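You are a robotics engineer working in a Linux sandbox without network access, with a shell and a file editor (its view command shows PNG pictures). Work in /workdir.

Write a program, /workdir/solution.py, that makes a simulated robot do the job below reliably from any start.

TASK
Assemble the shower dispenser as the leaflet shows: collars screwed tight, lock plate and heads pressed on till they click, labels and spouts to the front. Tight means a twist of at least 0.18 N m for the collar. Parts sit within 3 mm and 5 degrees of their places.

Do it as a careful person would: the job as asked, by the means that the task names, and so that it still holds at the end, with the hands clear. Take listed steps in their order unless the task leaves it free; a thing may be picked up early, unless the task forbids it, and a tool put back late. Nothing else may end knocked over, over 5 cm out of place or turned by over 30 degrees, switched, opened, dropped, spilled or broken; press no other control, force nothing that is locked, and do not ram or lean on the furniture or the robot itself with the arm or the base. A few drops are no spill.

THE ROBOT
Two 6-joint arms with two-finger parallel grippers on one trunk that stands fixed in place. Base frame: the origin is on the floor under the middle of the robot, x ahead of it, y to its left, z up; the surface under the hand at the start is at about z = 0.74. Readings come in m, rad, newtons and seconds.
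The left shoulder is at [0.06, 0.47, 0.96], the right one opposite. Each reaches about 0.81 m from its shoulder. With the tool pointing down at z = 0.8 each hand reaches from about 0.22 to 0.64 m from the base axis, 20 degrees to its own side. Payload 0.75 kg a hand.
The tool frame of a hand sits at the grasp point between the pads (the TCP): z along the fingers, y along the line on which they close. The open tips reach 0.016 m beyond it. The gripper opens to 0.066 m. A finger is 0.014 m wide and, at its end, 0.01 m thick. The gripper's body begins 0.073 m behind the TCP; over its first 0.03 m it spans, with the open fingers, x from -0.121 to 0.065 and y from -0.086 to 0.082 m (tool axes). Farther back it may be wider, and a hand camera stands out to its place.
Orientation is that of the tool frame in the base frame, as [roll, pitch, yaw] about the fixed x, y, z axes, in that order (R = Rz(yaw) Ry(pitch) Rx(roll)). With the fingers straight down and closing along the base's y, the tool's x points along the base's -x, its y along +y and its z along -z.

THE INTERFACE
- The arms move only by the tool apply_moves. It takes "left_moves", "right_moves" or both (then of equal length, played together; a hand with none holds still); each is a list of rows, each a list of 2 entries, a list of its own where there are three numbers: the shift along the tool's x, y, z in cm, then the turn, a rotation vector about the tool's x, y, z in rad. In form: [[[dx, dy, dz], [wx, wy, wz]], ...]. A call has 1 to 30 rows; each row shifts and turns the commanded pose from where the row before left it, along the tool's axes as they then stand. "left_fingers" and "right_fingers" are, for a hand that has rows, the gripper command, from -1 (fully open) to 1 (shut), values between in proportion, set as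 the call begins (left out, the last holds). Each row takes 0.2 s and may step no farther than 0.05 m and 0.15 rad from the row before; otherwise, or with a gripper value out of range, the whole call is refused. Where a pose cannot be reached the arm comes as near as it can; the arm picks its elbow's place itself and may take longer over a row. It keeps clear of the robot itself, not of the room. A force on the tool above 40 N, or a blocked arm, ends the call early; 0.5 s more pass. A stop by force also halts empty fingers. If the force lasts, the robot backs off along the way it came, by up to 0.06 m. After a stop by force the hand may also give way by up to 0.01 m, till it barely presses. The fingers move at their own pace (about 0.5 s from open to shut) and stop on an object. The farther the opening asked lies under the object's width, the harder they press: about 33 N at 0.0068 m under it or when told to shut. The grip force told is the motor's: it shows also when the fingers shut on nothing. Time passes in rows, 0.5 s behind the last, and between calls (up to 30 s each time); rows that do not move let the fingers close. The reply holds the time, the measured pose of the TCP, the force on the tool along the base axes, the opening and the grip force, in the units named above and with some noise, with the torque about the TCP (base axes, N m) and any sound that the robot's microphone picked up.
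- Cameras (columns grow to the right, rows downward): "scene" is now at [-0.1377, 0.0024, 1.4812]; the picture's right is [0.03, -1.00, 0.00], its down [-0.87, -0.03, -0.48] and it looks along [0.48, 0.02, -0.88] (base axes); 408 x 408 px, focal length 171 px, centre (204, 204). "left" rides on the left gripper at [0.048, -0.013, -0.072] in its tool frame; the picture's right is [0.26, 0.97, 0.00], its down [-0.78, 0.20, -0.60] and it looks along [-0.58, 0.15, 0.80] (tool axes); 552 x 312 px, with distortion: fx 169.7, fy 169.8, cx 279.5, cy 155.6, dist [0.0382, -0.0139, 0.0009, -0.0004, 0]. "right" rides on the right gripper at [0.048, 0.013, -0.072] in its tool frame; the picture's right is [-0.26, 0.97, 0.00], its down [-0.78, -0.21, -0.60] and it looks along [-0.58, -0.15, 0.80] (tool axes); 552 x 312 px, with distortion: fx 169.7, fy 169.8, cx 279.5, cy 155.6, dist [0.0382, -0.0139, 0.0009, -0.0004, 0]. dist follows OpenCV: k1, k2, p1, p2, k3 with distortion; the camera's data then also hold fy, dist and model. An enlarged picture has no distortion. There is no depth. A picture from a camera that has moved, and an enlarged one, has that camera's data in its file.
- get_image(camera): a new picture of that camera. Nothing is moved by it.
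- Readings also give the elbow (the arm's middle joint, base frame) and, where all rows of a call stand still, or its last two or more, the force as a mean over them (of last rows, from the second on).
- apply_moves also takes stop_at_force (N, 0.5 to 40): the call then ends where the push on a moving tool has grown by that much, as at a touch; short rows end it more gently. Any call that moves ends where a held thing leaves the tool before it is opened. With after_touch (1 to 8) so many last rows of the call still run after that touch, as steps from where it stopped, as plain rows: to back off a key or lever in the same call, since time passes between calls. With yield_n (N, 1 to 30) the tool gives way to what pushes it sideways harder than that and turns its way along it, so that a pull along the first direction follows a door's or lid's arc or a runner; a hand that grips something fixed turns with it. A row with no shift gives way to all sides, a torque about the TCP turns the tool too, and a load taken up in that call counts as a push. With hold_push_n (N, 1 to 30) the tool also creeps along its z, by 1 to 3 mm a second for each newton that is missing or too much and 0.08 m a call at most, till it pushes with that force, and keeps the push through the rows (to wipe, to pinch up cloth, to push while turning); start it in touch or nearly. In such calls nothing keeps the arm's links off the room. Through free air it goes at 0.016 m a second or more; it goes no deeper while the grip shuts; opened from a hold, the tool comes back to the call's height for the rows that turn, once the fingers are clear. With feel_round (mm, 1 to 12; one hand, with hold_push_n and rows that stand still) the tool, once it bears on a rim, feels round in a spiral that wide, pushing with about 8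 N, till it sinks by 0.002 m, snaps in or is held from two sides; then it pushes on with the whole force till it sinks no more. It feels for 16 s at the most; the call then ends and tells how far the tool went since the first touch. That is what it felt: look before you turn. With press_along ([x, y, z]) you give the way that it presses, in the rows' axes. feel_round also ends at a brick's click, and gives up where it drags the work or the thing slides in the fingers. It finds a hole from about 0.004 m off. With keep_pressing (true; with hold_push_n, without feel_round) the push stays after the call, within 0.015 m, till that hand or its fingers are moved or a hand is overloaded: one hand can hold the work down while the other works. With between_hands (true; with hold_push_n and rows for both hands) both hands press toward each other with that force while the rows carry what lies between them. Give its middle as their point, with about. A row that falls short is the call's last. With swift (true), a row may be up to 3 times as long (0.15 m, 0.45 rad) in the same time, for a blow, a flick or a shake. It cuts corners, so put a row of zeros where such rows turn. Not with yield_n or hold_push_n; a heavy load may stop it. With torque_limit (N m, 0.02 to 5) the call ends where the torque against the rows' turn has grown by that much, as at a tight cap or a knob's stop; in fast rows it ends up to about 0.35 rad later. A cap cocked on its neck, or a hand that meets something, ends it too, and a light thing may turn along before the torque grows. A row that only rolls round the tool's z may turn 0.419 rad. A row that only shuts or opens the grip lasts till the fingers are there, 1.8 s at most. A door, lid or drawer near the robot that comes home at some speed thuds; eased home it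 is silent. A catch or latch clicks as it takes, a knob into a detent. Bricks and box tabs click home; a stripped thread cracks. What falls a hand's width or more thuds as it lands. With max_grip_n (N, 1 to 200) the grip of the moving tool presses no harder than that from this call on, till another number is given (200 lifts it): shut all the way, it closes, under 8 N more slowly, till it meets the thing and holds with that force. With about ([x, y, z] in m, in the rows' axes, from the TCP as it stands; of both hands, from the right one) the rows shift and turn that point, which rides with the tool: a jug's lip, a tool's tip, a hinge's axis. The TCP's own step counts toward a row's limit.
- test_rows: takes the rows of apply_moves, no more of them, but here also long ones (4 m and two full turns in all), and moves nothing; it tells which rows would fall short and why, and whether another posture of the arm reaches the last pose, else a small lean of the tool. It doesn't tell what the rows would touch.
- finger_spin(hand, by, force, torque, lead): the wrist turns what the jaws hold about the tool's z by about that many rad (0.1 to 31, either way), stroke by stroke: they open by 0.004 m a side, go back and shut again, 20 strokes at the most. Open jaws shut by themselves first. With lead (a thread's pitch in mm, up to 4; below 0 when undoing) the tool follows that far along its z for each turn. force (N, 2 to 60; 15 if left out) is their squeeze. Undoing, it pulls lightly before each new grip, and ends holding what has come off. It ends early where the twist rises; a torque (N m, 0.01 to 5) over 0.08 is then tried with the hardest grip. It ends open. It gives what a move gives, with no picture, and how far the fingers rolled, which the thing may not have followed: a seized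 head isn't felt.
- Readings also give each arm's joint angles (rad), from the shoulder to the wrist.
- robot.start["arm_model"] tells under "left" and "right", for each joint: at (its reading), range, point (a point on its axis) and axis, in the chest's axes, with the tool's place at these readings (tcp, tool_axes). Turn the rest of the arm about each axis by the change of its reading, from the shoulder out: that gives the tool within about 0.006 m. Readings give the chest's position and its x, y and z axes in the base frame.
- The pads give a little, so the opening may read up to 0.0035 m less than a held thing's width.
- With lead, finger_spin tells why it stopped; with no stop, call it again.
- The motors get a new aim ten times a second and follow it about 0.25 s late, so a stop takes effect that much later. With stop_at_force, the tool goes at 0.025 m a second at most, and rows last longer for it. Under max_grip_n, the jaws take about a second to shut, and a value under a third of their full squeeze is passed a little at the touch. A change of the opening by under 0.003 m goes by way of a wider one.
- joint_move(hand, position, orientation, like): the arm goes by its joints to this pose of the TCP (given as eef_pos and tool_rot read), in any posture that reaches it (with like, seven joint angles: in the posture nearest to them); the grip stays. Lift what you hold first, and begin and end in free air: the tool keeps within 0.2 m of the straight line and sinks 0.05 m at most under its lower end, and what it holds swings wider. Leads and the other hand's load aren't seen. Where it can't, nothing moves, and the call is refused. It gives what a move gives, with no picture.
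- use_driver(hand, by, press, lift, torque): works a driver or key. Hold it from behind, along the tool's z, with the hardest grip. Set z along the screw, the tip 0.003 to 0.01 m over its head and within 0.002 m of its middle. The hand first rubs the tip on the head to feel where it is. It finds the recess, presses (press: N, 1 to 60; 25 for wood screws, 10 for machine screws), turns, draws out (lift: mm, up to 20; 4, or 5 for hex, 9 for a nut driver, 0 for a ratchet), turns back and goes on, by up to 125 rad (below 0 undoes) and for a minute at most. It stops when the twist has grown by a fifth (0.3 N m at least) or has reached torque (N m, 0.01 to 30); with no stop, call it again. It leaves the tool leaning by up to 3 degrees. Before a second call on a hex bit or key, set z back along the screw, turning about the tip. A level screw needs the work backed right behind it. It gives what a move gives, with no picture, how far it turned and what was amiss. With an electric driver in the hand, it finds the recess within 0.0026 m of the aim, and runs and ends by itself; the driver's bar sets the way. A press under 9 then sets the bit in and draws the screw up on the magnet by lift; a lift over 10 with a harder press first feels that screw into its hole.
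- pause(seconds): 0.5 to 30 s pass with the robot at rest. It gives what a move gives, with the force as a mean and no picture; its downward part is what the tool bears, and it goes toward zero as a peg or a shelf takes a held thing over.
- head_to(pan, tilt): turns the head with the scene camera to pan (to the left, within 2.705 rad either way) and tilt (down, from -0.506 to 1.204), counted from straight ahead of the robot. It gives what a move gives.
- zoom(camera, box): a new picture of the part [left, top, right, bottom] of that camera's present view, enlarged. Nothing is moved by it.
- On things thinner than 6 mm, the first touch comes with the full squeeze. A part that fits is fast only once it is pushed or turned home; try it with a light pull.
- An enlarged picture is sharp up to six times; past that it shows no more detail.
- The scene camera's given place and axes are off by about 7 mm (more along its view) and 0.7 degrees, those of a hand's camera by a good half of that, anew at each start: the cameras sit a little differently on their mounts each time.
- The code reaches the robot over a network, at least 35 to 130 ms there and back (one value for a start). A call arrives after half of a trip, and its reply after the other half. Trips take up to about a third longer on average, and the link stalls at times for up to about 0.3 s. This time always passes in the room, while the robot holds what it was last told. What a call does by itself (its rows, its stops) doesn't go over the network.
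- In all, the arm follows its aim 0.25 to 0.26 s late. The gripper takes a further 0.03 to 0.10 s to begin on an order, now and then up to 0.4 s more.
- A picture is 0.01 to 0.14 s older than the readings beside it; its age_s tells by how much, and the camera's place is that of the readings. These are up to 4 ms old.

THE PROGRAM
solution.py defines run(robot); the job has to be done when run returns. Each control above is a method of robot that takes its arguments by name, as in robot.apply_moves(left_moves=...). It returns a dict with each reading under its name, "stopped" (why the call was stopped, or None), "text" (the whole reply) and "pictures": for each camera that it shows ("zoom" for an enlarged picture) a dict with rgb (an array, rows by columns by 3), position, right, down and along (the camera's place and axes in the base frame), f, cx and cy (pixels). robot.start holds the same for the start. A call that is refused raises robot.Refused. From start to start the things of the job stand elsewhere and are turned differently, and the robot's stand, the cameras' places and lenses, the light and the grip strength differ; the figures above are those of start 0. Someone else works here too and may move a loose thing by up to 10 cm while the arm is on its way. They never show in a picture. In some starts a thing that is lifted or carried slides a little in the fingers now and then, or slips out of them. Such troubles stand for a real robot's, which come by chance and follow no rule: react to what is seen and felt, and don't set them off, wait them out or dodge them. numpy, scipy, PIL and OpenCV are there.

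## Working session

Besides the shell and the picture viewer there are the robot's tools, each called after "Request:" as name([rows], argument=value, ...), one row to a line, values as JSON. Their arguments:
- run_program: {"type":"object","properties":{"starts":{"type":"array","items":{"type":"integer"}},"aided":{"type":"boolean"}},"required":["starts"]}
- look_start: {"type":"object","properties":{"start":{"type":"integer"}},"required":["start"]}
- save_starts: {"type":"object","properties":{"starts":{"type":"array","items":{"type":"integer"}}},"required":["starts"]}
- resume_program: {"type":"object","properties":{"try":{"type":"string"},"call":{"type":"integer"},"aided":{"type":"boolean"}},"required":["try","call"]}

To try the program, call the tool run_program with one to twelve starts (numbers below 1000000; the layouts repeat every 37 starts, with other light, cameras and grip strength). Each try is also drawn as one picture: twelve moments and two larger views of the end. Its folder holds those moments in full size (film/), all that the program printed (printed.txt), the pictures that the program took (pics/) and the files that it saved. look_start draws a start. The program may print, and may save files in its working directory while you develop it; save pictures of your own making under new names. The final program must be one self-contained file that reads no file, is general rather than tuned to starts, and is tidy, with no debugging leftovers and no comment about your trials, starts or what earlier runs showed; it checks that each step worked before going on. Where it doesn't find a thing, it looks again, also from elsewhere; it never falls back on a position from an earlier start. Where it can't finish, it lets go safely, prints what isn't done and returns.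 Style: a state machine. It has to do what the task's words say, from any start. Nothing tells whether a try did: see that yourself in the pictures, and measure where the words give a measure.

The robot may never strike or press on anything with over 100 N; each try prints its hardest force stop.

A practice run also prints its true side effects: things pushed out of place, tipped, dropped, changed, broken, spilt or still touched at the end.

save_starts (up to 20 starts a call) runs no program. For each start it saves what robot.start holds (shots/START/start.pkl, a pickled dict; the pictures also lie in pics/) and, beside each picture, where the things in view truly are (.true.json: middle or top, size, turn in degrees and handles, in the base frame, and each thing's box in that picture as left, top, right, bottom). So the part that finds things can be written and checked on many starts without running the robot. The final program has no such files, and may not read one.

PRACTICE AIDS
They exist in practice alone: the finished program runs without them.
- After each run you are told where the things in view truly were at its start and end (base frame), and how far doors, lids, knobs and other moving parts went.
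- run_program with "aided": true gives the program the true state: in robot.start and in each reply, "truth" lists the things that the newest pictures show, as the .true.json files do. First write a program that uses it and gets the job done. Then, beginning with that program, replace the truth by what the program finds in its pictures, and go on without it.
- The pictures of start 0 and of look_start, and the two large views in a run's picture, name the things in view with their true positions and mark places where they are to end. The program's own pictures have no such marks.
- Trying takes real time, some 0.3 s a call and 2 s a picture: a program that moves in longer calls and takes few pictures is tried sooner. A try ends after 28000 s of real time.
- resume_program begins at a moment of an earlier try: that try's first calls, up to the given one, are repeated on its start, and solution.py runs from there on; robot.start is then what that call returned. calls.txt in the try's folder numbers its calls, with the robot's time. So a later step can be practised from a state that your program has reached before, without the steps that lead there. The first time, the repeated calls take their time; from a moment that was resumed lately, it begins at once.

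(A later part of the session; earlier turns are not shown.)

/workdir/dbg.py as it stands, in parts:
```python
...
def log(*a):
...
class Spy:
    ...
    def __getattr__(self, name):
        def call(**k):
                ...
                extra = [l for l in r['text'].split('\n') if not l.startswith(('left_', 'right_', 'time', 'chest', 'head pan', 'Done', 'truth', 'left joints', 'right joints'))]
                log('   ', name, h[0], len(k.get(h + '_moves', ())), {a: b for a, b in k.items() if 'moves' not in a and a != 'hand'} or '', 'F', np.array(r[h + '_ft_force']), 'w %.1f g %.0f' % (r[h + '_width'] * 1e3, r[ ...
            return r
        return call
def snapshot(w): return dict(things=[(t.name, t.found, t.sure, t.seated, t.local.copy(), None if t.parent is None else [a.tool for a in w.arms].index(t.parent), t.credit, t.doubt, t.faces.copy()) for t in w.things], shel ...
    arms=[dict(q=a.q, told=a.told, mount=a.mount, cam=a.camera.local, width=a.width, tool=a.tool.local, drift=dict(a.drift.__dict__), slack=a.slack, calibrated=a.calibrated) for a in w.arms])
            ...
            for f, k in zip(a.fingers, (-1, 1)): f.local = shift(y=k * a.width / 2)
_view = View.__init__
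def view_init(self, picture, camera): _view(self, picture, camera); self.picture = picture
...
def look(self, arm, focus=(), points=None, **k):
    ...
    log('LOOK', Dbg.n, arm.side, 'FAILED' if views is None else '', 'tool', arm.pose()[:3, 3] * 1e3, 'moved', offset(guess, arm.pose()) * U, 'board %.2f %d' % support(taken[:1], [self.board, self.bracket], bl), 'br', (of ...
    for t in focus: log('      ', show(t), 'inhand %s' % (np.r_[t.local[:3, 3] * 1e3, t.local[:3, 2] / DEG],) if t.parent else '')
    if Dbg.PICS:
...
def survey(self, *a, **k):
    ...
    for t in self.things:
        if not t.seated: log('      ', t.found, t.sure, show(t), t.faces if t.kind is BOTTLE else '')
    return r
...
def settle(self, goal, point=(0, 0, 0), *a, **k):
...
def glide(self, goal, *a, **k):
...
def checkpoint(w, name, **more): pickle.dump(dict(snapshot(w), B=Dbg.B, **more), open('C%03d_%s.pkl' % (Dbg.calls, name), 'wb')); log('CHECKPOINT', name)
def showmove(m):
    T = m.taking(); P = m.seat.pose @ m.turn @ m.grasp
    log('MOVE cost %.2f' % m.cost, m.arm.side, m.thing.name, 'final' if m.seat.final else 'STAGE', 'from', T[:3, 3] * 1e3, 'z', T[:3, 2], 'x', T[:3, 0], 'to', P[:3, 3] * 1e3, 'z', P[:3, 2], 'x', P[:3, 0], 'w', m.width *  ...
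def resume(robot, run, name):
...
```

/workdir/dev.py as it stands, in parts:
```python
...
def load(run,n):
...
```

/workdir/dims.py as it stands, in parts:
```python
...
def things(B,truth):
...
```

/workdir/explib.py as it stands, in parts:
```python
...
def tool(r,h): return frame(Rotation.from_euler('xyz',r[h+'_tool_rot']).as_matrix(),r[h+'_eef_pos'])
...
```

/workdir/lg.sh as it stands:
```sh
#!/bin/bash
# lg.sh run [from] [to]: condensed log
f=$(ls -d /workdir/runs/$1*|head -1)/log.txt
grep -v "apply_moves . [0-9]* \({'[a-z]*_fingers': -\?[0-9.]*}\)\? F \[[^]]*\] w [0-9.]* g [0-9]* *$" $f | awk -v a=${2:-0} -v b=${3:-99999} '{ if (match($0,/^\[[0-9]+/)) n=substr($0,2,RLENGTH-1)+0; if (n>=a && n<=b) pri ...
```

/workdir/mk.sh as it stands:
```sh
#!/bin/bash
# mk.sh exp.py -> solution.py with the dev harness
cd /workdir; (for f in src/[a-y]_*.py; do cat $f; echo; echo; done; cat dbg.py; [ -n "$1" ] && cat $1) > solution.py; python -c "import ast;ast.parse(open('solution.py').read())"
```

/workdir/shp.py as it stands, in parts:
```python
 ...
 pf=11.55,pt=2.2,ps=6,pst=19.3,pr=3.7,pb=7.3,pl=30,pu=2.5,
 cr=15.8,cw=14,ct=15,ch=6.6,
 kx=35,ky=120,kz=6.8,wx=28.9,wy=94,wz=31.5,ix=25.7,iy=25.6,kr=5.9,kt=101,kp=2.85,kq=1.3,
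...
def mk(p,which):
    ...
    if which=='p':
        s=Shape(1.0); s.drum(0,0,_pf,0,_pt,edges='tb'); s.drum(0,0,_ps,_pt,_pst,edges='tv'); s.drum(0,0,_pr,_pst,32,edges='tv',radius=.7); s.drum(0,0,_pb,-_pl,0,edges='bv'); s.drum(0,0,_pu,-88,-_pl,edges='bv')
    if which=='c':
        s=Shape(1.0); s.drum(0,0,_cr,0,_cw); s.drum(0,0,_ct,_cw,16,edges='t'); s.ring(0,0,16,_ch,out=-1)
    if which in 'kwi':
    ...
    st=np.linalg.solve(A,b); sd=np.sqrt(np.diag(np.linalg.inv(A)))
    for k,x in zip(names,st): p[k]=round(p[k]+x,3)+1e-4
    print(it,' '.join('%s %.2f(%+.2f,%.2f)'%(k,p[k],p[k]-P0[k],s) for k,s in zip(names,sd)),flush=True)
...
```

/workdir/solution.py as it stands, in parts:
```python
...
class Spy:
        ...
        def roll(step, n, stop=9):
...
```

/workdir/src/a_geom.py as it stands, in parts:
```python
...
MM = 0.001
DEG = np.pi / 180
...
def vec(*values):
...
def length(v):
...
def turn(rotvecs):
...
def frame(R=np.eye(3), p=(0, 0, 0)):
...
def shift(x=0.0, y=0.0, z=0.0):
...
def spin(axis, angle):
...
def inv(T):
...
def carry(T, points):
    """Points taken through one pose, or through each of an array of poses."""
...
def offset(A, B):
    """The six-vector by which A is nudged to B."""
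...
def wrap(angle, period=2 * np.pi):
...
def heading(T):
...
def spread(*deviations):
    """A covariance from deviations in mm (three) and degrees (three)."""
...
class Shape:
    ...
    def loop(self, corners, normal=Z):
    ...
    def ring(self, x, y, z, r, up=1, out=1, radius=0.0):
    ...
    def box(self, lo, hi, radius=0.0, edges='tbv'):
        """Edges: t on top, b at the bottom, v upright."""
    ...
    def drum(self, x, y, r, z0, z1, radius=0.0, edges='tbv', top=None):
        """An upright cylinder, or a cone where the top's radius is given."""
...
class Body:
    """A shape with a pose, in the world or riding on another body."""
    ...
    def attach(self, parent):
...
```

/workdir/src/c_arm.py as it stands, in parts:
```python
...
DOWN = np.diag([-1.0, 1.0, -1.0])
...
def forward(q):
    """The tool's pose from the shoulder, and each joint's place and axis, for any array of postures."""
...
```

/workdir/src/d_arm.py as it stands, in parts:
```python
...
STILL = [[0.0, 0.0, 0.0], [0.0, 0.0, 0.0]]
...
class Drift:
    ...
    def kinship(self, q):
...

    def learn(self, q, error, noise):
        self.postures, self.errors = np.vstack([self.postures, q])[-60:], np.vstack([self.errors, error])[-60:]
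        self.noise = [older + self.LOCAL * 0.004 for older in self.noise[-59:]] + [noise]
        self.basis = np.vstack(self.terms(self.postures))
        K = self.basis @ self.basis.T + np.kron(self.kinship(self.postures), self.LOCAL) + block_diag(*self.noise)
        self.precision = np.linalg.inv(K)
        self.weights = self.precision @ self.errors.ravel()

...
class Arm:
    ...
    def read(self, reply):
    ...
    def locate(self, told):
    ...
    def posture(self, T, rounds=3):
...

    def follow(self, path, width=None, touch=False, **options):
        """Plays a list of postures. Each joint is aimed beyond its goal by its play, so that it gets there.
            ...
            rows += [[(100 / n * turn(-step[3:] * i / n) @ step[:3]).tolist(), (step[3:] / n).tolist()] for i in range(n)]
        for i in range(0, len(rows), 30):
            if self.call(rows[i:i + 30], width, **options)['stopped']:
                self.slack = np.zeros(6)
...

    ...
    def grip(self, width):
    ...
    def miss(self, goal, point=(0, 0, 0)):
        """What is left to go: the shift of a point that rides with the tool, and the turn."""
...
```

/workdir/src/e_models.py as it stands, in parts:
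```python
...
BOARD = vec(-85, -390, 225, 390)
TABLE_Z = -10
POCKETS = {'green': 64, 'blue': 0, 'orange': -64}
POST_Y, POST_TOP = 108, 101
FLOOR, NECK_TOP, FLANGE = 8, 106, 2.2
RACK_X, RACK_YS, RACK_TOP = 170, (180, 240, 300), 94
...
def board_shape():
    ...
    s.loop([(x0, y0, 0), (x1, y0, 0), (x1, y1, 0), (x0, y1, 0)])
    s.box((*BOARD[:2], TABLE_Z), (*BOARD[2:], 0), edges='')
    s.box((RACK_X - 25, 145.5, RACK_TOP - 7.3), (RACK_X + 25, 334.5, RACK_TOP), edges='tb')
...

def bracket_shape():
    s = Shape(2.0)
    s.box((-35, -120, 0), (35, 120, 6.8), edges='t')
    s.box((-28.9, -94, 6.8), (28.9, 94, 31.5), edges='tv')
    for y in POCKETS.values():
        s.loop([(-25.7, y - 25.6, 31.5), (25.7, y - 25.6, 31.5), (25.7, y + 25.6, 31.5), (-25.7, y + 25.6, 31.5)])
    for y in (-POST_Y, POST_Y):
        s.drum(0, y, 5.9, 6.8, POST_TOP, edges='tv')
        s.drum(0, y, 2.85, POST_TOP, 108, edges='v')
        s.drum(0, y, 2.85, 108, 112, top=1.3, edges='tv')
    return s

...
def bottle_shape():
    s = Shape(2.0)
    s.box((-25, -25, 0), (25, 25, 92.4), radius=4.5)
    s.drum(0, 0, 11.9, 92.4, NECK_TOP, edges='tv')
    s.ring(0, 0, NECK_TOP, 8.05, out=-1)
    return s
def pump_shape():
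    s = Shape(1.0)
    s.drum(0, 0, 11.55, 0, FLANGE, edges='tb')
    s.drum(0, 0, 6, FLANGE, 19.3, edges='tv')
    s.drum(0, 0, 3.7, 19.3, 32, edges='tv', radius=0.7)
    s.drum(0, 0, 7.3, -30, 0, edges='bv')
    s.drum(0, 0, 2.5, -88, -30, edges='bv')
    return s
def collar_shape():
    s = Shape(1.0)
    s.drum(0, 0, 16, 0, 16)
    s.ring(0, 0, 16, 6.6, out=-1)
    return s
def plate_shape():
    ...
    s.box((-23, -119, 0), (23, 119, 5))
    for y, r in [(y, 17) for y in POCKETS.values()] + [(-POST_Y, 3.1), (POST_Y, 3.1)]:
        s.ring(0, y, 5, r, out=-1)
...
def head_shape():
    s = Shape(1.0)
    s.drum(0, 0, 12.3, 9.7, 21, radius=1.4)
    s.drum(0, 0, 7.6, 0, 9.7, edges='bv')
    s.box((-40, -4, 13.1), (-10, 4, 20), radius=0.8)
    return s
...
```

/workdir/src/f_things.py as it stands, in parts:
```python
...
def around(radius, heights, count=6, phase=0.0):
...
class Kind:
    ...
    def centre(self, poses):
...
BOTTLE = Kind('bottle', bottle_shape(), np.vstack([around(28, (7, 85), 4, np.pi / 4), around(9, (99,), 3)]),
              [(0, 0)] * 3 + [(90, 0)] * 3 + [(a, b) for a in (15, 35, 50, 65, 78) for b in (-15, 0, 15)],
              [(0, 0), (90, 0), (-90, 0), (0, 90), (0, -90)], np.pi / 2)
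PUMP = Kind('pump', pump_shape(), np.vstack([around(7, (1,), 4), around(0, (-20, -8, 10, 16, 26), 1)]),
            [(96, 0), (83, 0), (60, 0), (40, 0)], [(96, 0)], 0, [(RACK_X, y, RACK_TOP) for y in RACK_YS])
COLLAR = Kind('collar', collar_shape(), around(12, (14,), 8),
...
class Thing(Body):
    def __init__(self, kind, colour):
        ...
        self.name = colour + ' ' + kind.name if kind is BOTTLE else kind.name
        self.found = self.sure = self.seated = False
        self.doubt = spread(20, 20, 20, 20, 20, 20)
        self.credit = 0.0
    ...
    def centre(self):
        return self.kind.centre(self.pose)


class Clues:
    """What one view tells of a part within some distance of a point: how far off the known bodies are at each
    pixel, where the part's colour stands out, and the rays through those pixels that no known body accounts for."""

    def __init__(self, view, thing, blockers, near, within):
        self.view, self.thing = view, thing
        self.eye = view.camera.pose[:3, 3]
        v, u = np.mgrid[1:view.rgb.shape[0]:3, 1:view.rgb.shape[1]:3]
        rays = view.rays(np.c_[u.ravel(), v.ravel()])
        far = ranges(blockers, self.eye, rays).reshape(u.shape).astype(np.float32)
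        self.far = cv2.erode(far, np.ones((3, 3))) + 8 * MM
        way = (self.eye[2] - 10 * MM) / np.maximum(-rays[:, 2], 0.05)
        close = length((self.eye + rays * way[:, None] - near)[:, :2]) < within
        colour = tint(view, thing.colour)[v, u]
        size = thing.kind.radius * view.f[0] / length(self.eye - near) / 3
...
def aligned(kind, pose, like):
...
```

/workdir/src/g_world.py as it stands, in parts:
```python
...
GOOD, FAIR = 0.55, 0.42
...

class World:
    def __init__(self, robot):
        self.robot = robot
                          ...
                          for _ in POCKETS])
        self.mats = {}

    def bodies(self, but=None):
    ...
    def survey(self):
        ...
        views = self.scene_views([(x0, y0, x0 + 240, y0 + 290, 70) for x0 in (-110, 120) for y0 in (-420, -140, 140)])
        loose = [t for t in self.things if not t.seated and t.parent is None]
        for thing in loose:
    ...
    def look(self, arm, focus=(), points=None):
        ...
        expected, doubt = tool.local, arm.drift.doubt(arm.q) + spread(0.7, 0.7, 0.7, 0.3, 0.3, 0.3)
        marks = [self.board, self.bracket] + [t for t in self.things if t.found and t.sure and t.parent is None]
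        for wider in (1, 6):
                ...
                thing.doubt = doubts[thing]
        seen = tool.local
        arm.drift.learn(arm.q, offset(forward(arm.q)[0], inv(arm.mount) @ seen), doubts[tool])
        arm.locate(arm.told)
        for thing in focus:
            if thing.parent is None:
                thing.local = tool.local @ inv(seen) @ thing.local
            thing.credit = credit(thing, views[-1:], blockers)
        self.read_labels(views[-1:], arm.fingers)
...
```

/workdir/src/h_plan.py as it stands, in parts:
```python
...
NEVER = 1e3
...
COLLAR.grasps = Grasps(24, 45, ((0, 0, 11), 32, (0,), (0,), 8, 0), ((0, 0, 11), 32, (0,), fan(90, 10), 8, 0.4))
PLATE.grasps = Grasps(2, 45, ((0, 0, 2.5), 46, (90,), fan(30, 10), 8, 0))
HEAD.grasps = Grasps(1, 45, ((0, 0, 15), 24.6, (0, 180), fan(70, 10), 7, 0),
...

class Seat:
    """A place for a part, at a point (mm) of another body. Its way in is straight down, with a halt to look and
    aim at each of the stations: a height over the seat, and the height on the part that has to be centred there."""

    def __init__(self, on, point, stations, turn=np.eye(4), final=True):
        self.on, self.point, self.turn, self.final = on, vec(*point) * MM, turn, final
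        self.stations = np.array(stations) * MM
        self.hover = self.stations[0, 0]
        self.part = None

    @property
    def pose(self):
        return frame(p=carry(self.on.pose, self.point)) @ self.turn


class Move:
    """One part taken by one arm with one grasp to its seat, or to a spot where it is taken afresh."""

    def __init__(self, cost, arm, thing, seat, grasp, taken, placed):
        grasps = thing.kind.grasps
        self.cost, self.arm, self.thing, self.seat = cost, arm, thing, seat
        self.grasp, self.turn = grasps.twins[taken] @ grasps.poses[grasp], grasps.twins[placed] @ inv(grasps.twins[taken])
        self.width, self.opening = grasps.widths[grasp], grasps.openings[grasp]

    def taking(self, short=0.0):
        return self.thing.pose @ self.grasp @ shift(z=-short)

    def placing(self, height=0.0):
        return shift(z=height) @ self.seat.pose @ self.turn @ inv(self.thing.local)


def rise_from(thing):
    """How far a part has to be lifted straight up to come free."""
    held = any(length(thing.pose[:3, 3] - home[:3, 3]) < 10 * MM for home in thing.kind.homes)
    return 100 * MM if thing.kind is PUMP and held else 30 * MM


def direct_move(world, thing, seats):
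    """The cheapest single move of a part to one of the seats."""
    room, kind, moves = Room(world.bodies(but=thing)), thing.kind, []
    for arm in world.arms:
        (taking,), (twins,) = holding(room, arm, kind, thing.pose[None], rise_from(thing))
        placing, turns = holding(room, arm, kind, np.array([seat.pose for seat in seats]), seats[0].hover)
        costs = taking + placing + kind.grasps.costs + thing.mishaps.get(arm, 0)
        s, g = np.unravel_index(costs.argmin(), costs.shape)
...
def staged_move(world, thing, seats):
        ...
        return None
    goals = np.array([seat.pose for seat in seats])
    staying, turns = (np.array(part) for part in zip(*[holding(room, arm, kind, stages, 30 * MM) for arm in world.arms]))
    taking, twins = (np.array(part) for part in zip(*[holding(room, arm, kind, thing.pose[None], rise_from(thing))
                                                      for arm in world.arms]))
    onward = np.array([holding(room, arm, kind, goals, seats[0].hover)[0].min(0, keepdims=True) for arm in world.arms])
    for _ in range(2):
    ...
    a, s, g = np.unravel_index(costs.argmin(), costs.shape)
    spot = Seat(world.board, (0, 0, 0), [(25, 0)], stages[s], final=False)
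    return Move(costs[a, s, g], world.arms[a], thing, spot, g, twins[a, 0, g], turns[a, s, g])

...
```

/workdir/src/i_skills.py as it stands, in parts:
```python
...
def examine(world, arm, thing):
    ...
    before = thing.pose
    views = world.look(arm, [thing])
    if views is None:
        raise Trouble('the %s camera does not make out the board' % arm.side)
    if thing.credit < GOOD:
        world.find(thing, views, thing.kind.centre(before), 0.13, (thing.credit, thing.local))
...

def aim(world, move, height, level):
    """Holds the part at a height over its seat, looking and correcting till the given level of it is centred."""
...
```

View /workdir/v/a.png

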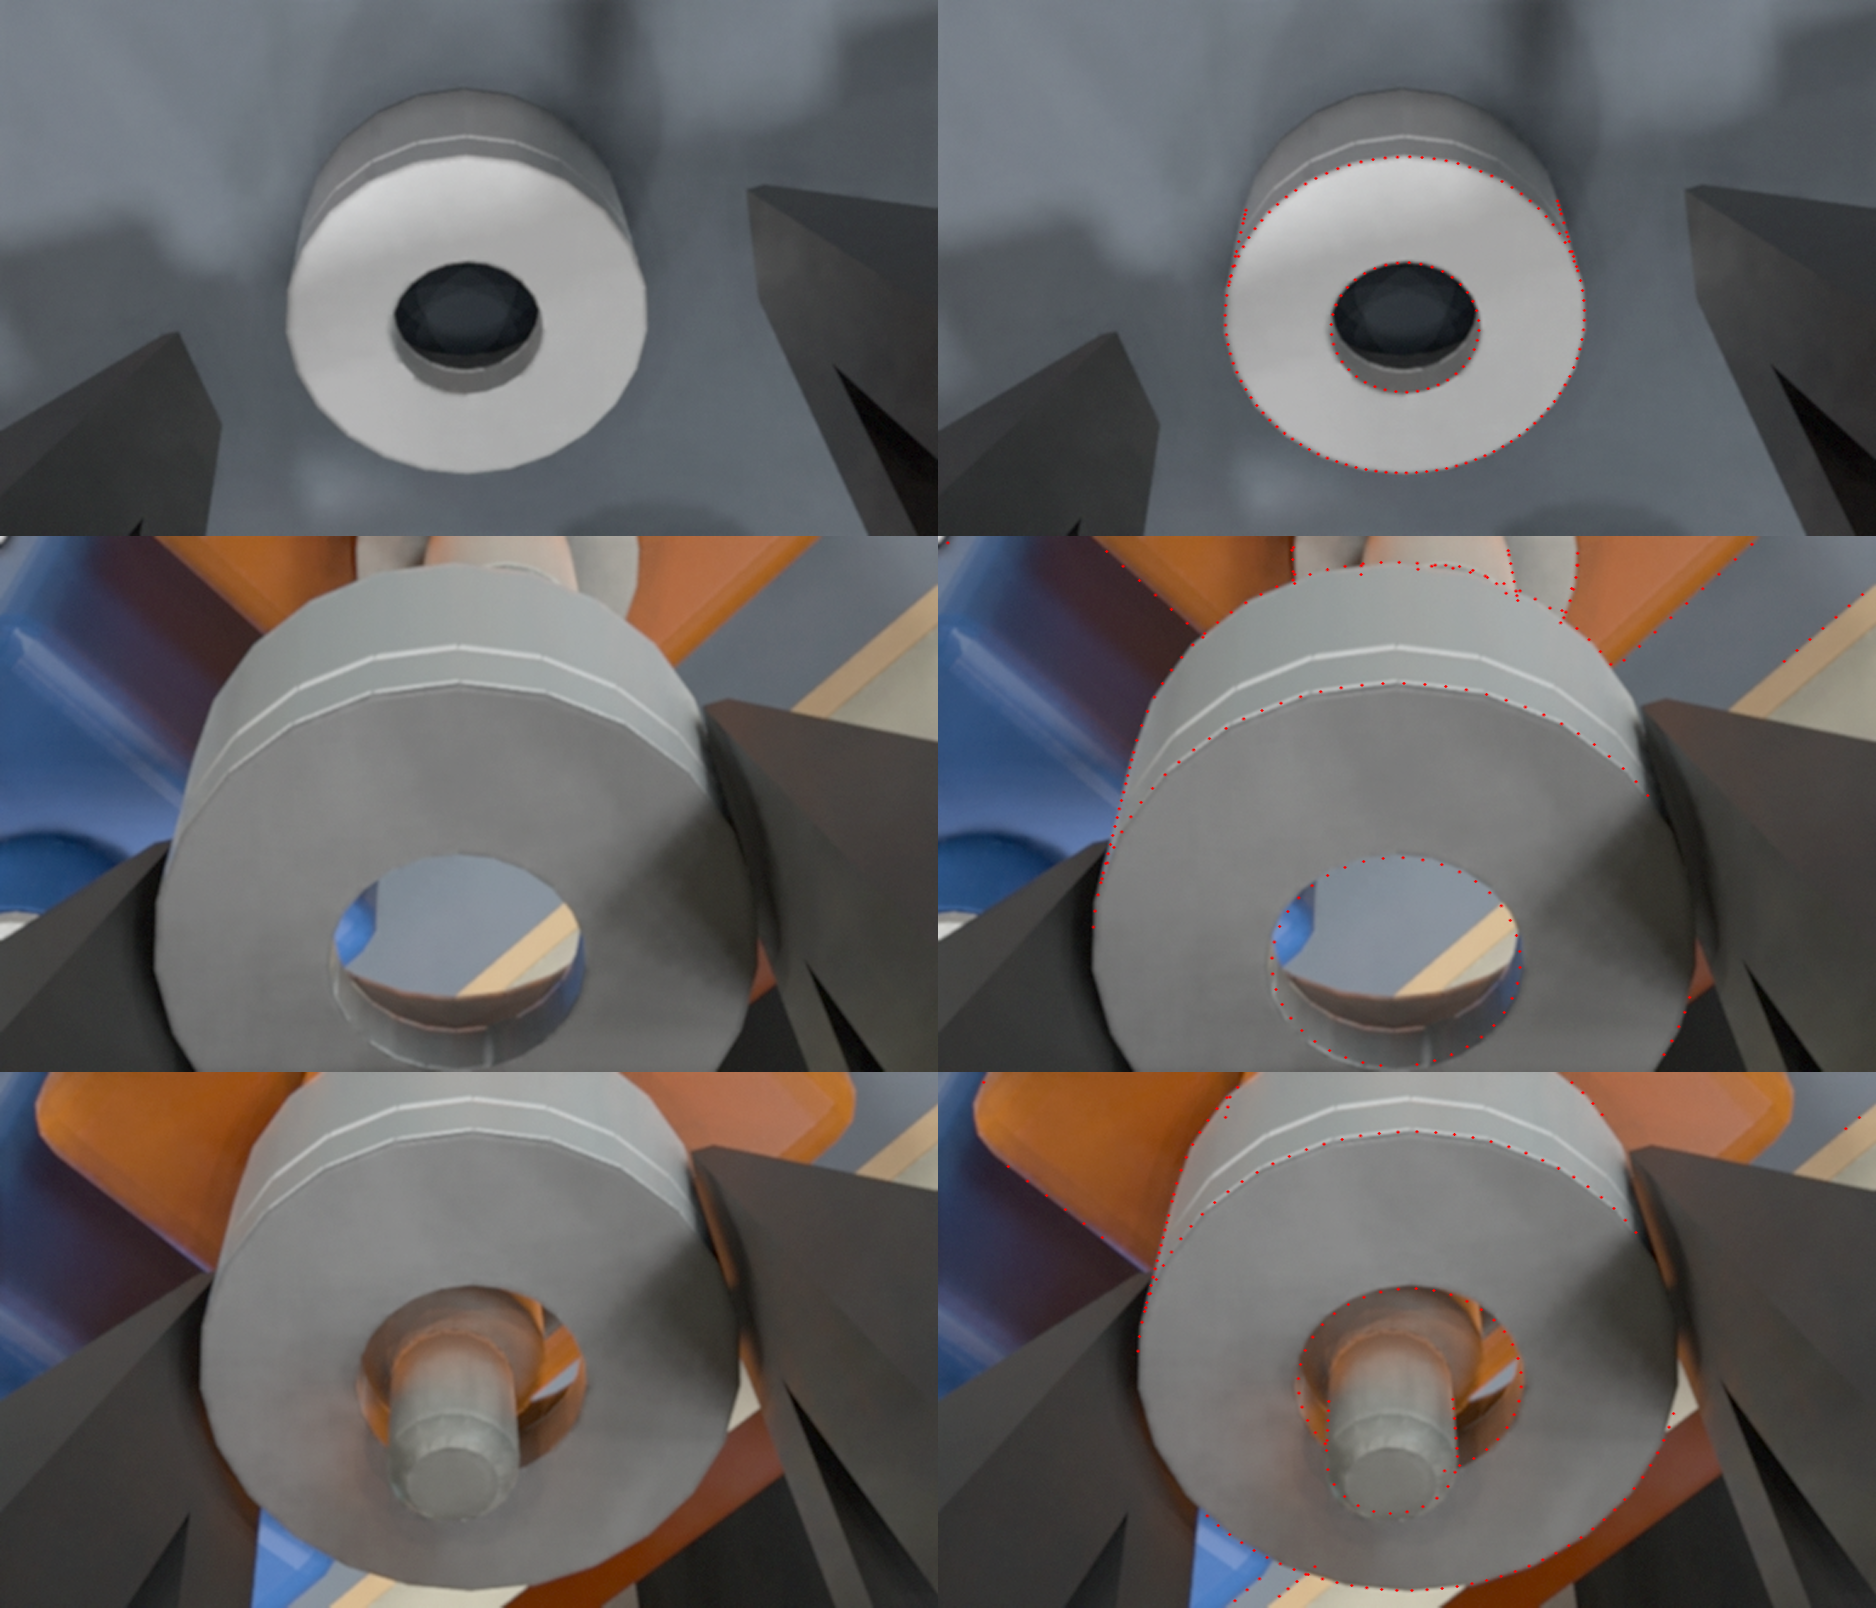

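```bash
cd /workdir && python - <<'EOF'
s=open('shp.py').read()
s=s.replace("cr=15.8,cw=14,ct=15,ch=6.6,","cr=16,cw=12.3,ch=6.7,pc=29.5,pq=2.6,")
s=s.replace("s.drum(0,0,_cr,0,_cw); s.drum(0,0,_ct,_cw,16,edges='t');","s.drum(0,0,_cr,0,16); s.ring(0,0,_cw,_cr);")
s=s.replace("s.drum(0,0,_pr,_pst,32,edges='tv',radius=.7);","s.drum(0,0,_pr,_pst,_pc,edges='tv'); s.drum(0,0,_pr,_pc,32,edges='t',top=_pq);")
s=s.replace("p[k]+x,3","p[k]+1.7*x,3")
open('shp.py','w').write(s)
import pickle
p=pickle.load(open('SH.pkl','rb')); del p['ct']; p['cw']=12.3; pickle.dump(p,open('SH.pkl','wb'))
s=open('src/e_models.py').read()
s=s.replace("s.box((*BOARD[:2], TABLE_Z), (*BOARD[2:], 0), edges='')","s.box((*BOARD[:2], TABLE_Z), (*BOARD[2:], -2), edges='')")
open('src/e_models.py','w').write(s)
EOF
export OMP_NUM_THREADS=1 OPENBLAS_NUM_THREADS=1; time python shp.py 015,017,018,019,021,022 2 4 | tail -2
```

```text
2 bw 25.00(+0.00,0.03) bs 92.08(-0.32,0.07) br 3.89(-0.61,0.15) bn 11.98(+0.08,0.01) bt 106.11(+0.41,0.03) bb 8.40(+0.35,0.01) bz 0.18(+0.18,0.19) pf 11.48(-0.07,0.02) pt 1.84(-0.36,0.04) ps 5.95(-0.05,0.01) pst 18.93(-0.37,0.04) pr 3.80(+0.10,0.01) pb 7.49(+0.19,0.03) pl 27.47(-2.53,0.15) pu 2.49(-0.01,0.02) cr 15.95(-0.05,0.02) cw 12.98(+0.68,0.07) ch 6.69(-0.01,0.02) pc 30.02(+0.52,0.04) pq 2.69(+0.09,0.02) kx 34.07(-0.93,0.03) ky 119.35(-0.65,0.05) kz 7.77(+0.97,0.12) wx 28.53(-0.37,0.02) wy 93.52(-0.48,0.04) wz 31.78(+0.28,0.08) ix 25.99(+0.29,0.02) iy 25.96(+0.36,0.02) kr 5.81(-0.09,0.01) kt 100.96(-0.04,0.05) kp 2.93(+0.08,0.02) kq 1.29(-0.01,0.02) lx 22.96(-0.04,0.03) ly 118.87(-0.13,0.05) lh 17.15(+0.15,0.02) lp 3.29(+0.19,0.04) hr 11.64(-0.66,0.05) hz 8.78(-0.92,0.12) hb 7.97(+0.37,0.06) hw 4.05(+0.05,0.09) h0 13.53(+0.43,0.14) h1 19.46(-0.54,0.15)
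3 bw 25.00(-0.00,0.03) bs 92.07(-0.33,0.07) br 3.88(-0.62,0.15) bn 11.98(+0.08,0.01) bt 106.11(+0.41,0.03) bb 8.40(+0.35,0.01) bz 0.19(+0.19,0.19) pf 11.48(-0.07,0.02) pt 1.85(-0.35,0.04) ps 5.95(-0.05,0.01) pst 18.93(-0.37,0.04) pr 3.79(+0.09,0.01) pb 7.50(+0.20,0.03) pl 27.17(-2.83,0.14) pu 2.48(-0.02,0.02) cr 15.95(-0.05,0.02) cw 13.06(+0.76,0.07) ch 6.68(-0.02,0.02) pc 30.17(+0.67,0.04) pq 2.70(+0.10,0.02) kx 34.07(-0.93,0.03) ky 119.35(-0.65,0.05) kz 7.76(+0.96,0.12) wx 28.53(-0.37,0.02) wy 93.51(-0.49,0.04) wz 31.80(+0.30,0.08) ix 25.99(+0.29,0.02) iy 25.96(+0.36,0.02) kr 5.81(-0.09,0.01) kt 100.96(-0.04,0.05) kp 2.93(+0.08,0.02) kq 1.29(-0.01,0.02) lx 22.95(-0.05,0.03) ly 118.88(-0.12,0.05) lh 17.15(+0.15,0.02) lp 3.29(+0.19,0.04) hr 11.64(-0.66,0.05) hz 8.80(-0.90,0.12) hb 7.97(+0.37,0.06) hw 4.09(+0.09,0.09) h0 13.56(+0.46,0.15) h1 19.35(-0.65,0.15)
real	1m59.655s
user	1m59.191s
sys	0m0.429s
```

```bash
cd /workdir && mkdir -p bak/s1 && cp -r src dbg.py bak/s1/ && python - <<'EOF'
def sub(f,*pairs):
    s=open(f).read()
    for a,b in pairs:
        assert s.count(a)==1,(f,a,s.count(a)); s=s.replace(a,b)
    open(f,'w').write(s)
sub('src/e_models.py',
("FLOOR, NECK_TOP, FLANGE = 8, 106, 2.2","FLOOR, RIM, NECK_TOP = 8, 31.8, 106"),
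("""    s.box((-35, -120, 0), (35, 120, 6.8), edges='t')
    s.box((-28.9, -94, 6.8), (28.9, 94, 31.5), edges='tv')
    for y in POCKETS.values():
        s.loop([(-25.7, y - 25.6, 31.5), (25.7, y - 25.6, 31.5), (25.7, y + 25.6, 31.5), (-25.7, y + 25.6, 31.5)])
    for y in (-POST_Y, POST_Y):
        s.drum(0, y, 5.9, 6.8, POST_TOP, edges='tv')
        s.drum(0, y, 2.85, POST_TOP, 108, edges='v')
        s.drum(0, y, 2.85, 108, 112, top=1.3, edges='tv')
""","""    s.box((-34.1, -119.3, 0), (34.1, 119.3, 7.8), edges='t')
    s.box((-28.5, -93.5, FLOOR), (28.5, 93.5, RIM), edges='tv')
    for y in POCKETS.values():
        s.loop([(-26, y - 26, RIM), (26, y - 26, RIM), (26, y + 26, RIM), (-26, y + 26, RIM)])
    for y in (-POST_Y, POST_Y):
        s.drum(0, y, 5.8, FLOOR, POST_TOP, edges='tv')
        s.drum(0, y, 2.9, POST_TOP, 108, edges='v')
        s.drum(0, y, 2.9, 108, 112, top=1.3, edges='tv')
"""),
("""(25, 25, 92.4), radius=4.5)
    s.drum(0, 0, 11.9, 92.4, NECK_TOP, edges='tv')
    s.ring(0, 0, NECK_TOP, 8.05, out=-1)""","""(25, 25, 92), radius=3.9)
    s.drum(0, 0, 12, 92, NECK_TOP, edges='tv')
    s.ring(0, 0, NECK_TOP, 8.4, out=-1)"""),
("""    s.drum(0, 0, 11.55, 0, FLANGE, edges='tb')
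    s.drum(0, 0, 6, FLANGE, 19.3, edges='tv')
    s.drum(0, 0, 3.7, 19.3, 32, edges='tv', radius=0.7)
    s.drum(0, 0, 7.3, -30, 0, edges='bv')
    s.drum(0, 0, 2.5, -88, -30, edges='bv')""","""    s.drum(0, 0, 11.5, 0, 1.9, edges='tb')
    s.drum(0, 0, 5.95, 1.9, 19, edges='tv')
    s.drum(0, 0, 3.8, 19, 30.1, edges='tv')
    s.drum(0, 0, 3.8, 30.1, 32, edges='t', top=2.7)
    s.drum(0, 0, 7.5, -26.5, 0, edges='bv')
    s.drum(0, 0, 2.5, -88, -26.5, edges='bv')"""),
("""    s.drum(0, 0, 16, 0, 16)
    s.ring(0, 0, 16, 6.6, out=-1)""","""    s.drum(0, 0, 15.95, 0, 16)
    s.ring(0, 0, 13, 15.95)
    s.ring(0, 0, 16, 6.7, out=-1)"""),
("[(y, 17) for y in POCKETS.values()] + [(-POST_Y, 3.1), (POST_Y, 3.1)]","[(y, 17.15) for y in POCKETS.values()] + [(-POST_Y, 3.3), (POST_Y, 3.3)]"),
("""    s.drum(0, 0, 12.3, 9.7, 21, radius=1.4)
    s.drum(0, 0, 7.6, 0, 9.7, edges='bv')
    s.box((-40, -4, 13.1), (-10, 4, 20), radius=0.8)""","""    s.drum(0, 0, 12, 9, 21, radius=1.4)
    s.drum(0, 0, 7.9, 0, 9, edges='bv')
    s.box((-40, -4, 13.4), (-10, 4, 19.7), radius=0.8)"""))
sub('src/d_arm.py',
("""np.kron(self.kinship(self.postures), self.LOCAL) + block_diag(*self.noise)
""","""np.kron(self.kinship(self.postures), self.LOCAL)
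        K += block_diag(*self.noise[:-1], 0.02 * noise)
"""),
("""    def learn(self, q, error, noise):
""","""    def learn(self, q, error, noise):
        \"\"\"The newest sighting is taken at its word, as the things around were placed by it too.\"\"\"
"""))
EOF
grep -n "FLANGE" src/*.py; ls start0 pics prof | head -30; ls runs/006_start0/pics | head
```

```text
prof

pics:

start0:
pics
000_left.json
000_left.png
000_right.json
000_right.png
000_scene.json
000_scene.png
005_scene.json
005_scene.png
006_zoom.json
006_zoom.png
```

```bash
cd /workdir && cat > ed.py <<'EOF'
def sub(f,*pairs):
    f=f if '/' in f or f.endswith('.py') else __import__('glob').glob('/workdir/src/%s_*.py'%f)[0]
    s=open(f).read()
    for a,b in pairs:
        assert s.count(a)==1,(f,a,s.count(a)); s=s.replace(a,b)
    open(f,'w').write(s)
def between(f,a,b,new):
    f=f if '/' in f or f.endswith('.py') else __import__('glob').glob('/workdir/src/%s_*.py'%f)[0]
    s=open(f).read(); assert s.count(a)==1,(a,s.count(a)); i=s.index(a); j=s.index(b,i) if b else len(s)
    open(f,'w').write(s[:i]+new+s[j:])
EOF
python - <<'EOF'
from ed import *
sub('f',("""        self.found = self.sure = self.seated = False
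""","""        self.found = self.sure = False
        self.seat = None
"""),("""        return self.kind.centre(self.pose)
""","""        return self.kind.centre(self.pose)

    @property
    def held(self):
        return self.parent is not None and self.seat is None

    def labelled(self):
        \"\"\"Whether it is known which side has the label, if any; the part's axes are turned to have it in front.\"\"\"
        if self.kind is not BOTTLE:
            return True
        k = self.faces.argmax()
        others = np.delete(self.faces, k)
        if (self.faces[k] > 0 and others.max() <= 0) or (self.faces[k] >= 0 and others.max() < 0):
            self.local, self.faces = self.local @ spin(Z, k * np.pi / 2), np.roll(self.faces, -k)
            return True
        return False
"""))
sub('g',("""class World:
""",'''class Seat:
    """A place for a part, at a point (mm) of the bracket or of the part in the seat under it. The way in is straight
    down, with a halt to look and aim at each of the stations: a height over the seat, and the level of the part
    that has to be centred there. A part that is yet to be fastened rests up to so much higher."""

    def __init__(self, bracket, name, kind, under, point, stations, rest=0):
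        self.bracket, self.name, self.kind, self.under = bracket, name, kind, under
        self.point, self.stations, self.rest = vec(*point) * MM, np.array(stations) * MM, rest * MM
        self.part, self.done = None, False

    @property
    def on(self):
        return self.under.part if self.under else self.bracket

    @property
    def pose(self):
        return frame(p=carry(self.on.pose, self.point)) @ spin(Z, heading(self.bracket.pose))

    def fill(self, thing):
        thing.attach(self.on)
        self.part, thing.seat, self.done = thing, self, not self.rest

    def empty(self):
        self.part.attach(None)
        self.part.seat = None
        self.part, self.done = None, False

    def misfit(self, thing):
        """How far a part is beside the seat, how far above it, and by how much it is turned."""
        away = offset(self.pose, thing.pose if thing.kind is BOTTLE else aligned(thing.kind, thing.pose, self.pose))
        return length(away[:2]), away[2], length(away[3:])


def leaflet_steps(bracket):
    """The seats, step by step."""
    bottles = [Seat(bracket, colour + ' bottle', BOTTLE, None, (0, y, FLOOR), [(48, 0), (28, 0)]) for colour, y in POCKETS.items()]
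    pumps = [Seat(bracket, 'pump in the ' + under.name, PUMP, under, (0, 0, NECK_TOP), [(104, -88), (32, -26)]) for under in bottles]
    collars = [Seat(bracket, 'collar on the ' + under.name, COLLAR, under, (0, 0, 96), [(50, 16), (21, 16)], 11) for under in bottles]
    plate = Seat(bracket, 'lock plate', PLATE, None, (0, 0, POST_TOP), [(58, 0), (24, 0)], 6)
    heads = [Seat(bracket, 'head on the ' + under.name, HEAD, under, (0, 0, 20), [(42, 0), (16, 0)], 8) for under in pumps]
    return [bottles, pumps, collars, [plate], heads]


class World:
'''),
("""        self.mats = {}
""","""        self.steps = leaflet_steps(self.bracket)
        self.mats = {}
"""),
("loose = [t for t in self.things if not t.seated and t.parent is None]","loose = [t for t in self.things if t.parent is None]"),
("if t.found and t.sure and t.parent is None]","if t.found and t.sure and not t.held]"),
("""        seen = tool.local
        arm.drift.learn(arm.q, offset(forward(arm.q)[0], inv(arm.mount) @ seen), doubts[tool])
        arm.locate(arm.told)
        for thing in focus:
            if thing.parent is None:
                thing.local = tool.local @ inv(seen) @ thing.local
            thing.credit""","""        arm.drift.learn(arm.q, offset(forward(arm.q)[0], inv(arm.mount) @ tool.local), doubts[tool])
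        arm.locate(arm.told)
        for thing in focus:
            thing.credit"""))
between('h','class Seat:','class Move:','''class Spot:
    """A place to set a part down on the way."""

    on, rest = None, 0.0

    def __init__(self, pose, stations=((25, 0),)):
        self.pose, self.stations = pose, np.array(stations) * MM


''')
sub('h',("""    def placing(self, height=0.0):""","""    def placing(self, height):"""),
("""        placing, turns = holding(room, arm, kind, np.array([seat.pose for seat in seats]), seats[0].hover)
""","""        placing, turns = holding(room, arm, kind, *landings(seats))
"""),
("""    goals = np.array([seat.pose for seat in seats])
""",""),
("holding(room, arm, kind, goals, seats[0].hover)[0]","holding(room, arm, kind, *landings(seats))[0]"),
("""    spot = Seat(world.board, (0, 0, 0), [(25, 0)], stages[s], final=False)
    return Move(costs[a, s, g], world.arms[a], thing, spot, g,""","""    return Move(costs[a, s, g], world.arms[a], thing, Spot(stages[s]), g,"""),
("""def direct_move(""",'''def landings(seats):
    """The poses in which parts are let go at some seats, and the height from which they come down to these."""
    return np.array([shift(z=seat.rest) @ seat.pose for seat in seats]), seats[0].stations[0, 0] - seats[0].rest


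def direct_move('''),
("((0, 0, 2.5), 46, (90,), fan(30, 10), 8, 0)","((0, 0, 2.5), 46, (90,), fan(30, 10), 10, 0)"))
sub('d',("def follow(self, path, width=None, touch=False, **options):","def follow(self, path, width=None, touch=False, wait=0, **options):"),
("""        for i in range(0, len(rows), 30):
""","""        rows += [STILL] * wait
        for i in range(0, len(rows), 30):
"""))
between('i','def aim(',None,'''def look_at(world, arm, things, points=None):
    views = world.look(arm, things, points)
    if views is None:
        raise Trouble('the %s camera does not make out the board' % arm.side)
    return views


def aim(world, move, height, level, aside=np.zeros(3)):
    """Holds the part at a height over its seat, looking and correcting till the given level of it is centred."""
    arm, thing, seat = move.arm, move.thing, move.seat
    last = isinstance(seat, Seat) and height == seat.stations[-1, 0]
    across, angle = (0.6 * MM, min(0.8 * DEG, 0.8 * MM / thing.kind.bounds[1, 1])) if last else (1.5 * MM, 1.2 * DEG)
    for _ in range(4):
        entry = carry(thing.pose, (0, 0, level))
        points = np.vstack([entry + around(thing.kind.bounds[1, 0] / MM, (0,), 4), seat.pose[:3, 3] + (level + height - 8 * MM) * Z])
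        look_at(world, arm, [thing] + [seat.on] * isinstance(seat.on, Thing), points)
        goal, point = frame(p=aside) @ move.placing(height), carry(thing.local, (0, 0, level))
        away, askew = arm.miss(goal, point)
        if length(away[:2]) < across and length(askew) < 1.2 * angle:
            return
        if arm.settle(goal, point, 0.8 * across, 2 * MM, angle) and length(away[:2]) < 3 * across and length(askew) < 2 * DEG:
            return


def deliver(world, move):
    arm, seat = move.arm, move.seat
    bring(world, arm, move.placing(seat.stations[0, 0]))
    for height, level in seat.stations:
        arm.glide(move.placing(height))
        aim(world, move, height, level)


def sink(move, aside=np.zeros(3)):
    """Lowers the part in short steps till it goes no farther. Gives how far above its seat it has stayed."""
    arm, floor = move.arm, 4 * MM * (move.thing.kind is PLATE) - 5 * MM * (move.thing.kind is not PLATE)
    height, before = -arm.miss(move.placing(0))[0][2], np.inf
    while height < before - 1.5 * MM and height > floor + 2 * MM:
        arm.glide(frame(p=aside) @ move.placing(max(height - 9 * MM, floor)), touch=True)
        height, before = -arm.miss(move.placing(0))[0][2], height
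    return height


def insert(world, move):
    """Lowers the part into its seat; where it catches on the way, lifts it, aims afresh and tries again."""
    arm, thing, seat = move.arm, move.thing, move.seat
    aside = np.zeros(3)
    for attempt in range(7):
        if sink(move, aside) < seat.rest + 4 * MM:
            look_at(world, arm, [thing] + [seat.on] * isinstance(seat.on, Thing))
            if seat.misfit(thing)[1] < seat.rest + 4 * MM:
                return
        aside = min(attempt, 3) * 0.35 * MM * vec(np.cos(2.4 * attempt), np.sin(2.4 * attempt), 0)
        arm.glide(move.placing(seat.stations[-1, 0]))
        aim(world, move, *seat.stations[-1], aside)
    raise Trouble('the %s does not go into its place' % thing.name)


def let_go(world, move):
    arm, thing = move.arm, move.thing
    thing.attach(None)
    thing.doubt = spread(1, 1, 1.5, 1, 1, 1)
    arm.call([STILL] * 3, move.opening)
    arm.glide(arm.pose() @ shift(z=-thing.kind.grasps.back))


# ---------------------------------------------------------------- screwing a collar tight

PITCH = 3.2 * MM
TIGHT = 0.3
COLLAR_OPENING = 45 * MM


def collar_grasp(collar, angles, tilt):
    return frame(p=collar.pose[:3, 3] + 11 * MM * Z) @ spin(Z, angles) @ frame(DOWN) @ spin(Y, tilt) @ shift(z=-8 * MM)


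def plan_stroke(world, collar, at_hand):
    """The arm, the tool's tilt and its first and last angle about the collar that make the longest clockwise turn."""
    room, angles, options = Room(world.bodies(but=collar)), -np.arange(0, 720, 6) * DEG, []
    for arm, tilt in product(world.arms, vec(0, 6, -6, 12, -12, 20, -20, 30, -30) * DEG):
        tools = collar_grasp(collar, angles, tilt)
        q, play = arm.posture(tools)
        free = (room.strain(arm, tools, COLLAR_OPENING) < NEVER) & (play > 0.17)
        breaks = np.flatnonzero(np.r_[True, ~(free[1:] & free[:-1]) | (np.abs(np.diff(q, axis=0)).max(1) > 0.25), True])
        k = np.diff(breaks).argmax()
        first, last = angles[breaks[k]], angles[breaks[k + 1] - 1]
        ease = min(np.median(play[breaks[k]:breaks[k + 1]]), 0.5)
        options.append((first - last - 6 * abs(tilt) + 4 * ease + 0.3 * (arm is at_hand), arm, tilt, first, last))
    _, arm, tilt, first, last = max(options, key=lambda option: option[0])
    if first - last < 0.6:
        raise Trouble('no hand can turn the collar')
    return arm, tilt, first, last


def stroke(arm, collar, tilt, first, last, idle):
    """Turns the held collar with a light push, slowly where its twist rises. Tells whether it has come tight, and
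    the angle reached. The twists felt while it ran free are added to idle."""
    axis, angle, near, strong = Body(local=collar.pose), first, 0, 0
    axis.local[2, 3] -= 4 * MM
    while angle > last + 0.03:
        angles = angle - 0.03 if near else np.arange(angle - 0.06, max(last, angle - 1.6) - 0.03, -0.06)
        angles = np.atleast_1d(angles)
        tools = shift(z=(angles - first) * PITCH / (2 * np.pi)) @ collar_grasp(axis, angles, tilt)
        free = arm.follow(arm.posture(tools)[0], touch=True, wait=3, **({} if near else {'torque_limit': 0.12}))
        if arm.width < 24 * MM:
            raise Trouble('the collar has left the fingers')
        angle = angles[-1] if free else angle + wrap(heading(arm.pose()) - heading(collar_grasp(axis, angle, tilt)))
        felt = arm.reply[arm.side + '_moment'][2]
        twist = felt - np.clip(np.median(idle), 0, 0.2)
        strong = strong + 1 if twist > 0.22 else 0
        if (twist > TIGHT and strong > 1) or twist > 1.4 * TIGHT or strong > 5:
            return True, angle
        if free and not near and twist < 0.13:
            idle.append(felt)
        near = 6 if twist > 0.13 or not free else max(near - 1, 0)
    return False, angle


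def tighten(world, seat, at_hand):
    """Screws the collar down stroke by stroke, with a look before each grip."""
    collar, bottle, idle = seat.part, seat.on, [0.06]
    arm, tilt, first, last = plan_stroke(world, collar, at_hand)
    bring(world, arm, collar_grasp(collar, first, tilt) @ shift(z=-40 * MM), COLLAR_OPENING)
    look_at(world, arm, [collar, bottle])
    arm.settle(collar_grasp(collar, first, tilt) @ shift(z=-40 * MM), across=2 * MM, height=4 * MM, angle=1.5 * DEG)
    arm.glide(collar_grasp(collar, first, tilt))
    turned, tight = 0.0, False
    while not tight and turned < 5.5 * 2 * np.pi:
        look_at(world, arm, [collar, bottle])
        arm.settle(collar_grasp(collar, first, tilt), across=0.8 * MM)
        arm.call([STILL] * 4, 0.0)
        if abs(arm.width - 30 * MM) > 4 * MM:
            raise Trouble('the collar did not come into the fingers')
        height = arm.pose()[2, 3]
        tight, angle = stroke(arm, collar, tilt, first, last, idle)
        collar.local = shift(z=arm.pose()[2, 3] - height) @ collar.local
        collar.doubt = spread(0.7, 0.7, 1.5, 1, 1, 1)
        turned += first - angle
        arm.call([STILL] * 3, COLLAR_OPENING)
        if not tight:
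            arm.follow(arm.posture(collar_grasp(collar, np.linspace(angle, first, int((first - angle) / 0.14) + 2), tilt))[0])
    arm.glide(arm.pose() @ shift(z=-35 * MM))
    look_at(world, arm, [collar, bottle])
    return tight and seat.misfit(collar)[1] < 2 * MM
''')
sub('i',("""    views = world.look(arm, [thing])
    if views is None:
        raise Trouble('the %s camera does not make out the board' % arm.side)
    if thing.credit < GOOD:""","""    views = look_at(world, arm, [thing])
    if thing.credit < GOOD:"""))
# harness
between('dbg.py','def snapshot(w)','_view = View','''def frames(w): return [w.arms[0].tool, w.arms[1].tool, w.bracket] + w.things
def seats(w): return sum(w.steps, [])
def snapshot(w): return dict(things=[(t.name, t.found, t.sure, None if t.seat is None else seats(w).index(t.seat), t.local.copy(), None if t.parent is None else frames(w).index(t.parent), t.credit, t.doubt, t.faces.copy()) for t in w.things], done=[s.done for s in seats(w)], shelf=w.shelf.local, bracket=(w.bracket.local, w.bracket.doubt), leaflet=w.leaflet.local, scene=w.scene_camera.local, mats=dict(w.mats),
    arms=[dict(q=a.q, told=a.told, mount=a.mount, cam=a.camera.local, width=a.width, tool=a.tool.local, drift=dict(a.drift.__dict__), slack=a.slack, calibrated=a.calibrated) for a in w.arms])
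def restore(w, s, live=True):
    for t, (_, t.found, t.sure, seat, t.local, p, t.credit, t.doubt, t.faces) in zip(w.things, s['things']):
        t.parent = None if p is None else frames(w)[p]
        if 'done' in s and seat is not None: t.seat = seats(w)[seat]; t.seat.part = t; t.seat.done = s['done'][seat]
    w.shelf.local, w.leaflet.local, w.scene_camera.local, w.mats = s['shelf'], s['leaflet'], s['scene'], s['mats']
    if 'bracket' in s: w.bracket.local, w.bracket.doubt = s['bracket']
    for a, d in zip(w.arms, s['arms']):
        a.mount, a.camera.local, a.slack, a.calibrated = d['mount'], d['cam'], d['slack'], d['calibrated']; a.drift.__dict__.update(d['drift'])
        a.locate(a.told if live else d['told'])
        if not live:
            a.width = d['width']; a.tool.local = d['tool']
            for f, k in zip(a.fingers, (-1, 1)): f.local = shift(y=k * a.width / 2)
''')
sub('dbg.py',("if not t.seated:","if not t.seat:"),("if t.parent else ''","if t.held else ''"),("'final' if m.seat.final else 'STAGE'","getattr(m.seat, 'name', 'STAGE')"),
("'F', np.array(r[h + '_ft_force']),","'F', np.array(r[h + '_ft_force']), 'M %.2f' % r[h + '_moment'][2],"))
sub('lg.sh'.replace('lg.sh','./lg.sh'),("F \\[[^]]*\\] w","F \\[[^]]*\\] M [-0-9.]* w"))
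EOF
cat > exp.py <<'EOF'
def run(robot):
    robot = Spy(robot); t0 = time.time()
    try:
        w, s = resume(robot, '017', 'pumps')
        for seat, t in zip(w.steps[0], w.things[:3]): seat.fill(t)
        for seat in w.steps[1]: seat.fill(min(w.things[4:7], key=lambda t: length(t.pose[:3, 3] - seat.pose[:3, 3])))
        for k in range(3):
            m = min((direct_move(w, t, [s for s in w.steps[2] if not s.part]) for t in w.things[7:10] if not t.seat), key=lambda m: m.cost); showmove(m)
            assert take(w, m); deliver(w, m); insert(w, m); let_go(w, m); examine(w, m.arm, m.thing); log('MISFIT', np.array(m.seat.misfit(m.thing)) * [1e3, 1e3, 57]); m.seat.fill(m.thing)
            m.seat.done = tighten(w, m.seat, m.arm); log('TIGHT', m.seat.done, np.array(m.seat.misfit(m.thing)) * [1e3, 1e3, 57], 'real %.0f cpu %.0f' % (time.time() - t0, time.process_time()))
            checkpoint(w, 'collar%d' % k)
        m = direct_move(w, w.things[3], w.steps[3]); showmove(m)
        assert take(w, m); deliver(w, m); checkpoint(w, 'over'); insert(w, m); let_go(w, m); examine(w, m.arm, m.thing); log('MISFIT', np.array(m.seat.misfit(m.thing)) * [1e3, 1e3, 57]); m.seat.fill(m.thing)
        checkpoint(w, 'plate')
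    except Exception:
        log(traceback.format_exc()); print(traceback.format_exc())
EOF
./mk.sh exp.py
```

```text
(no output)
```

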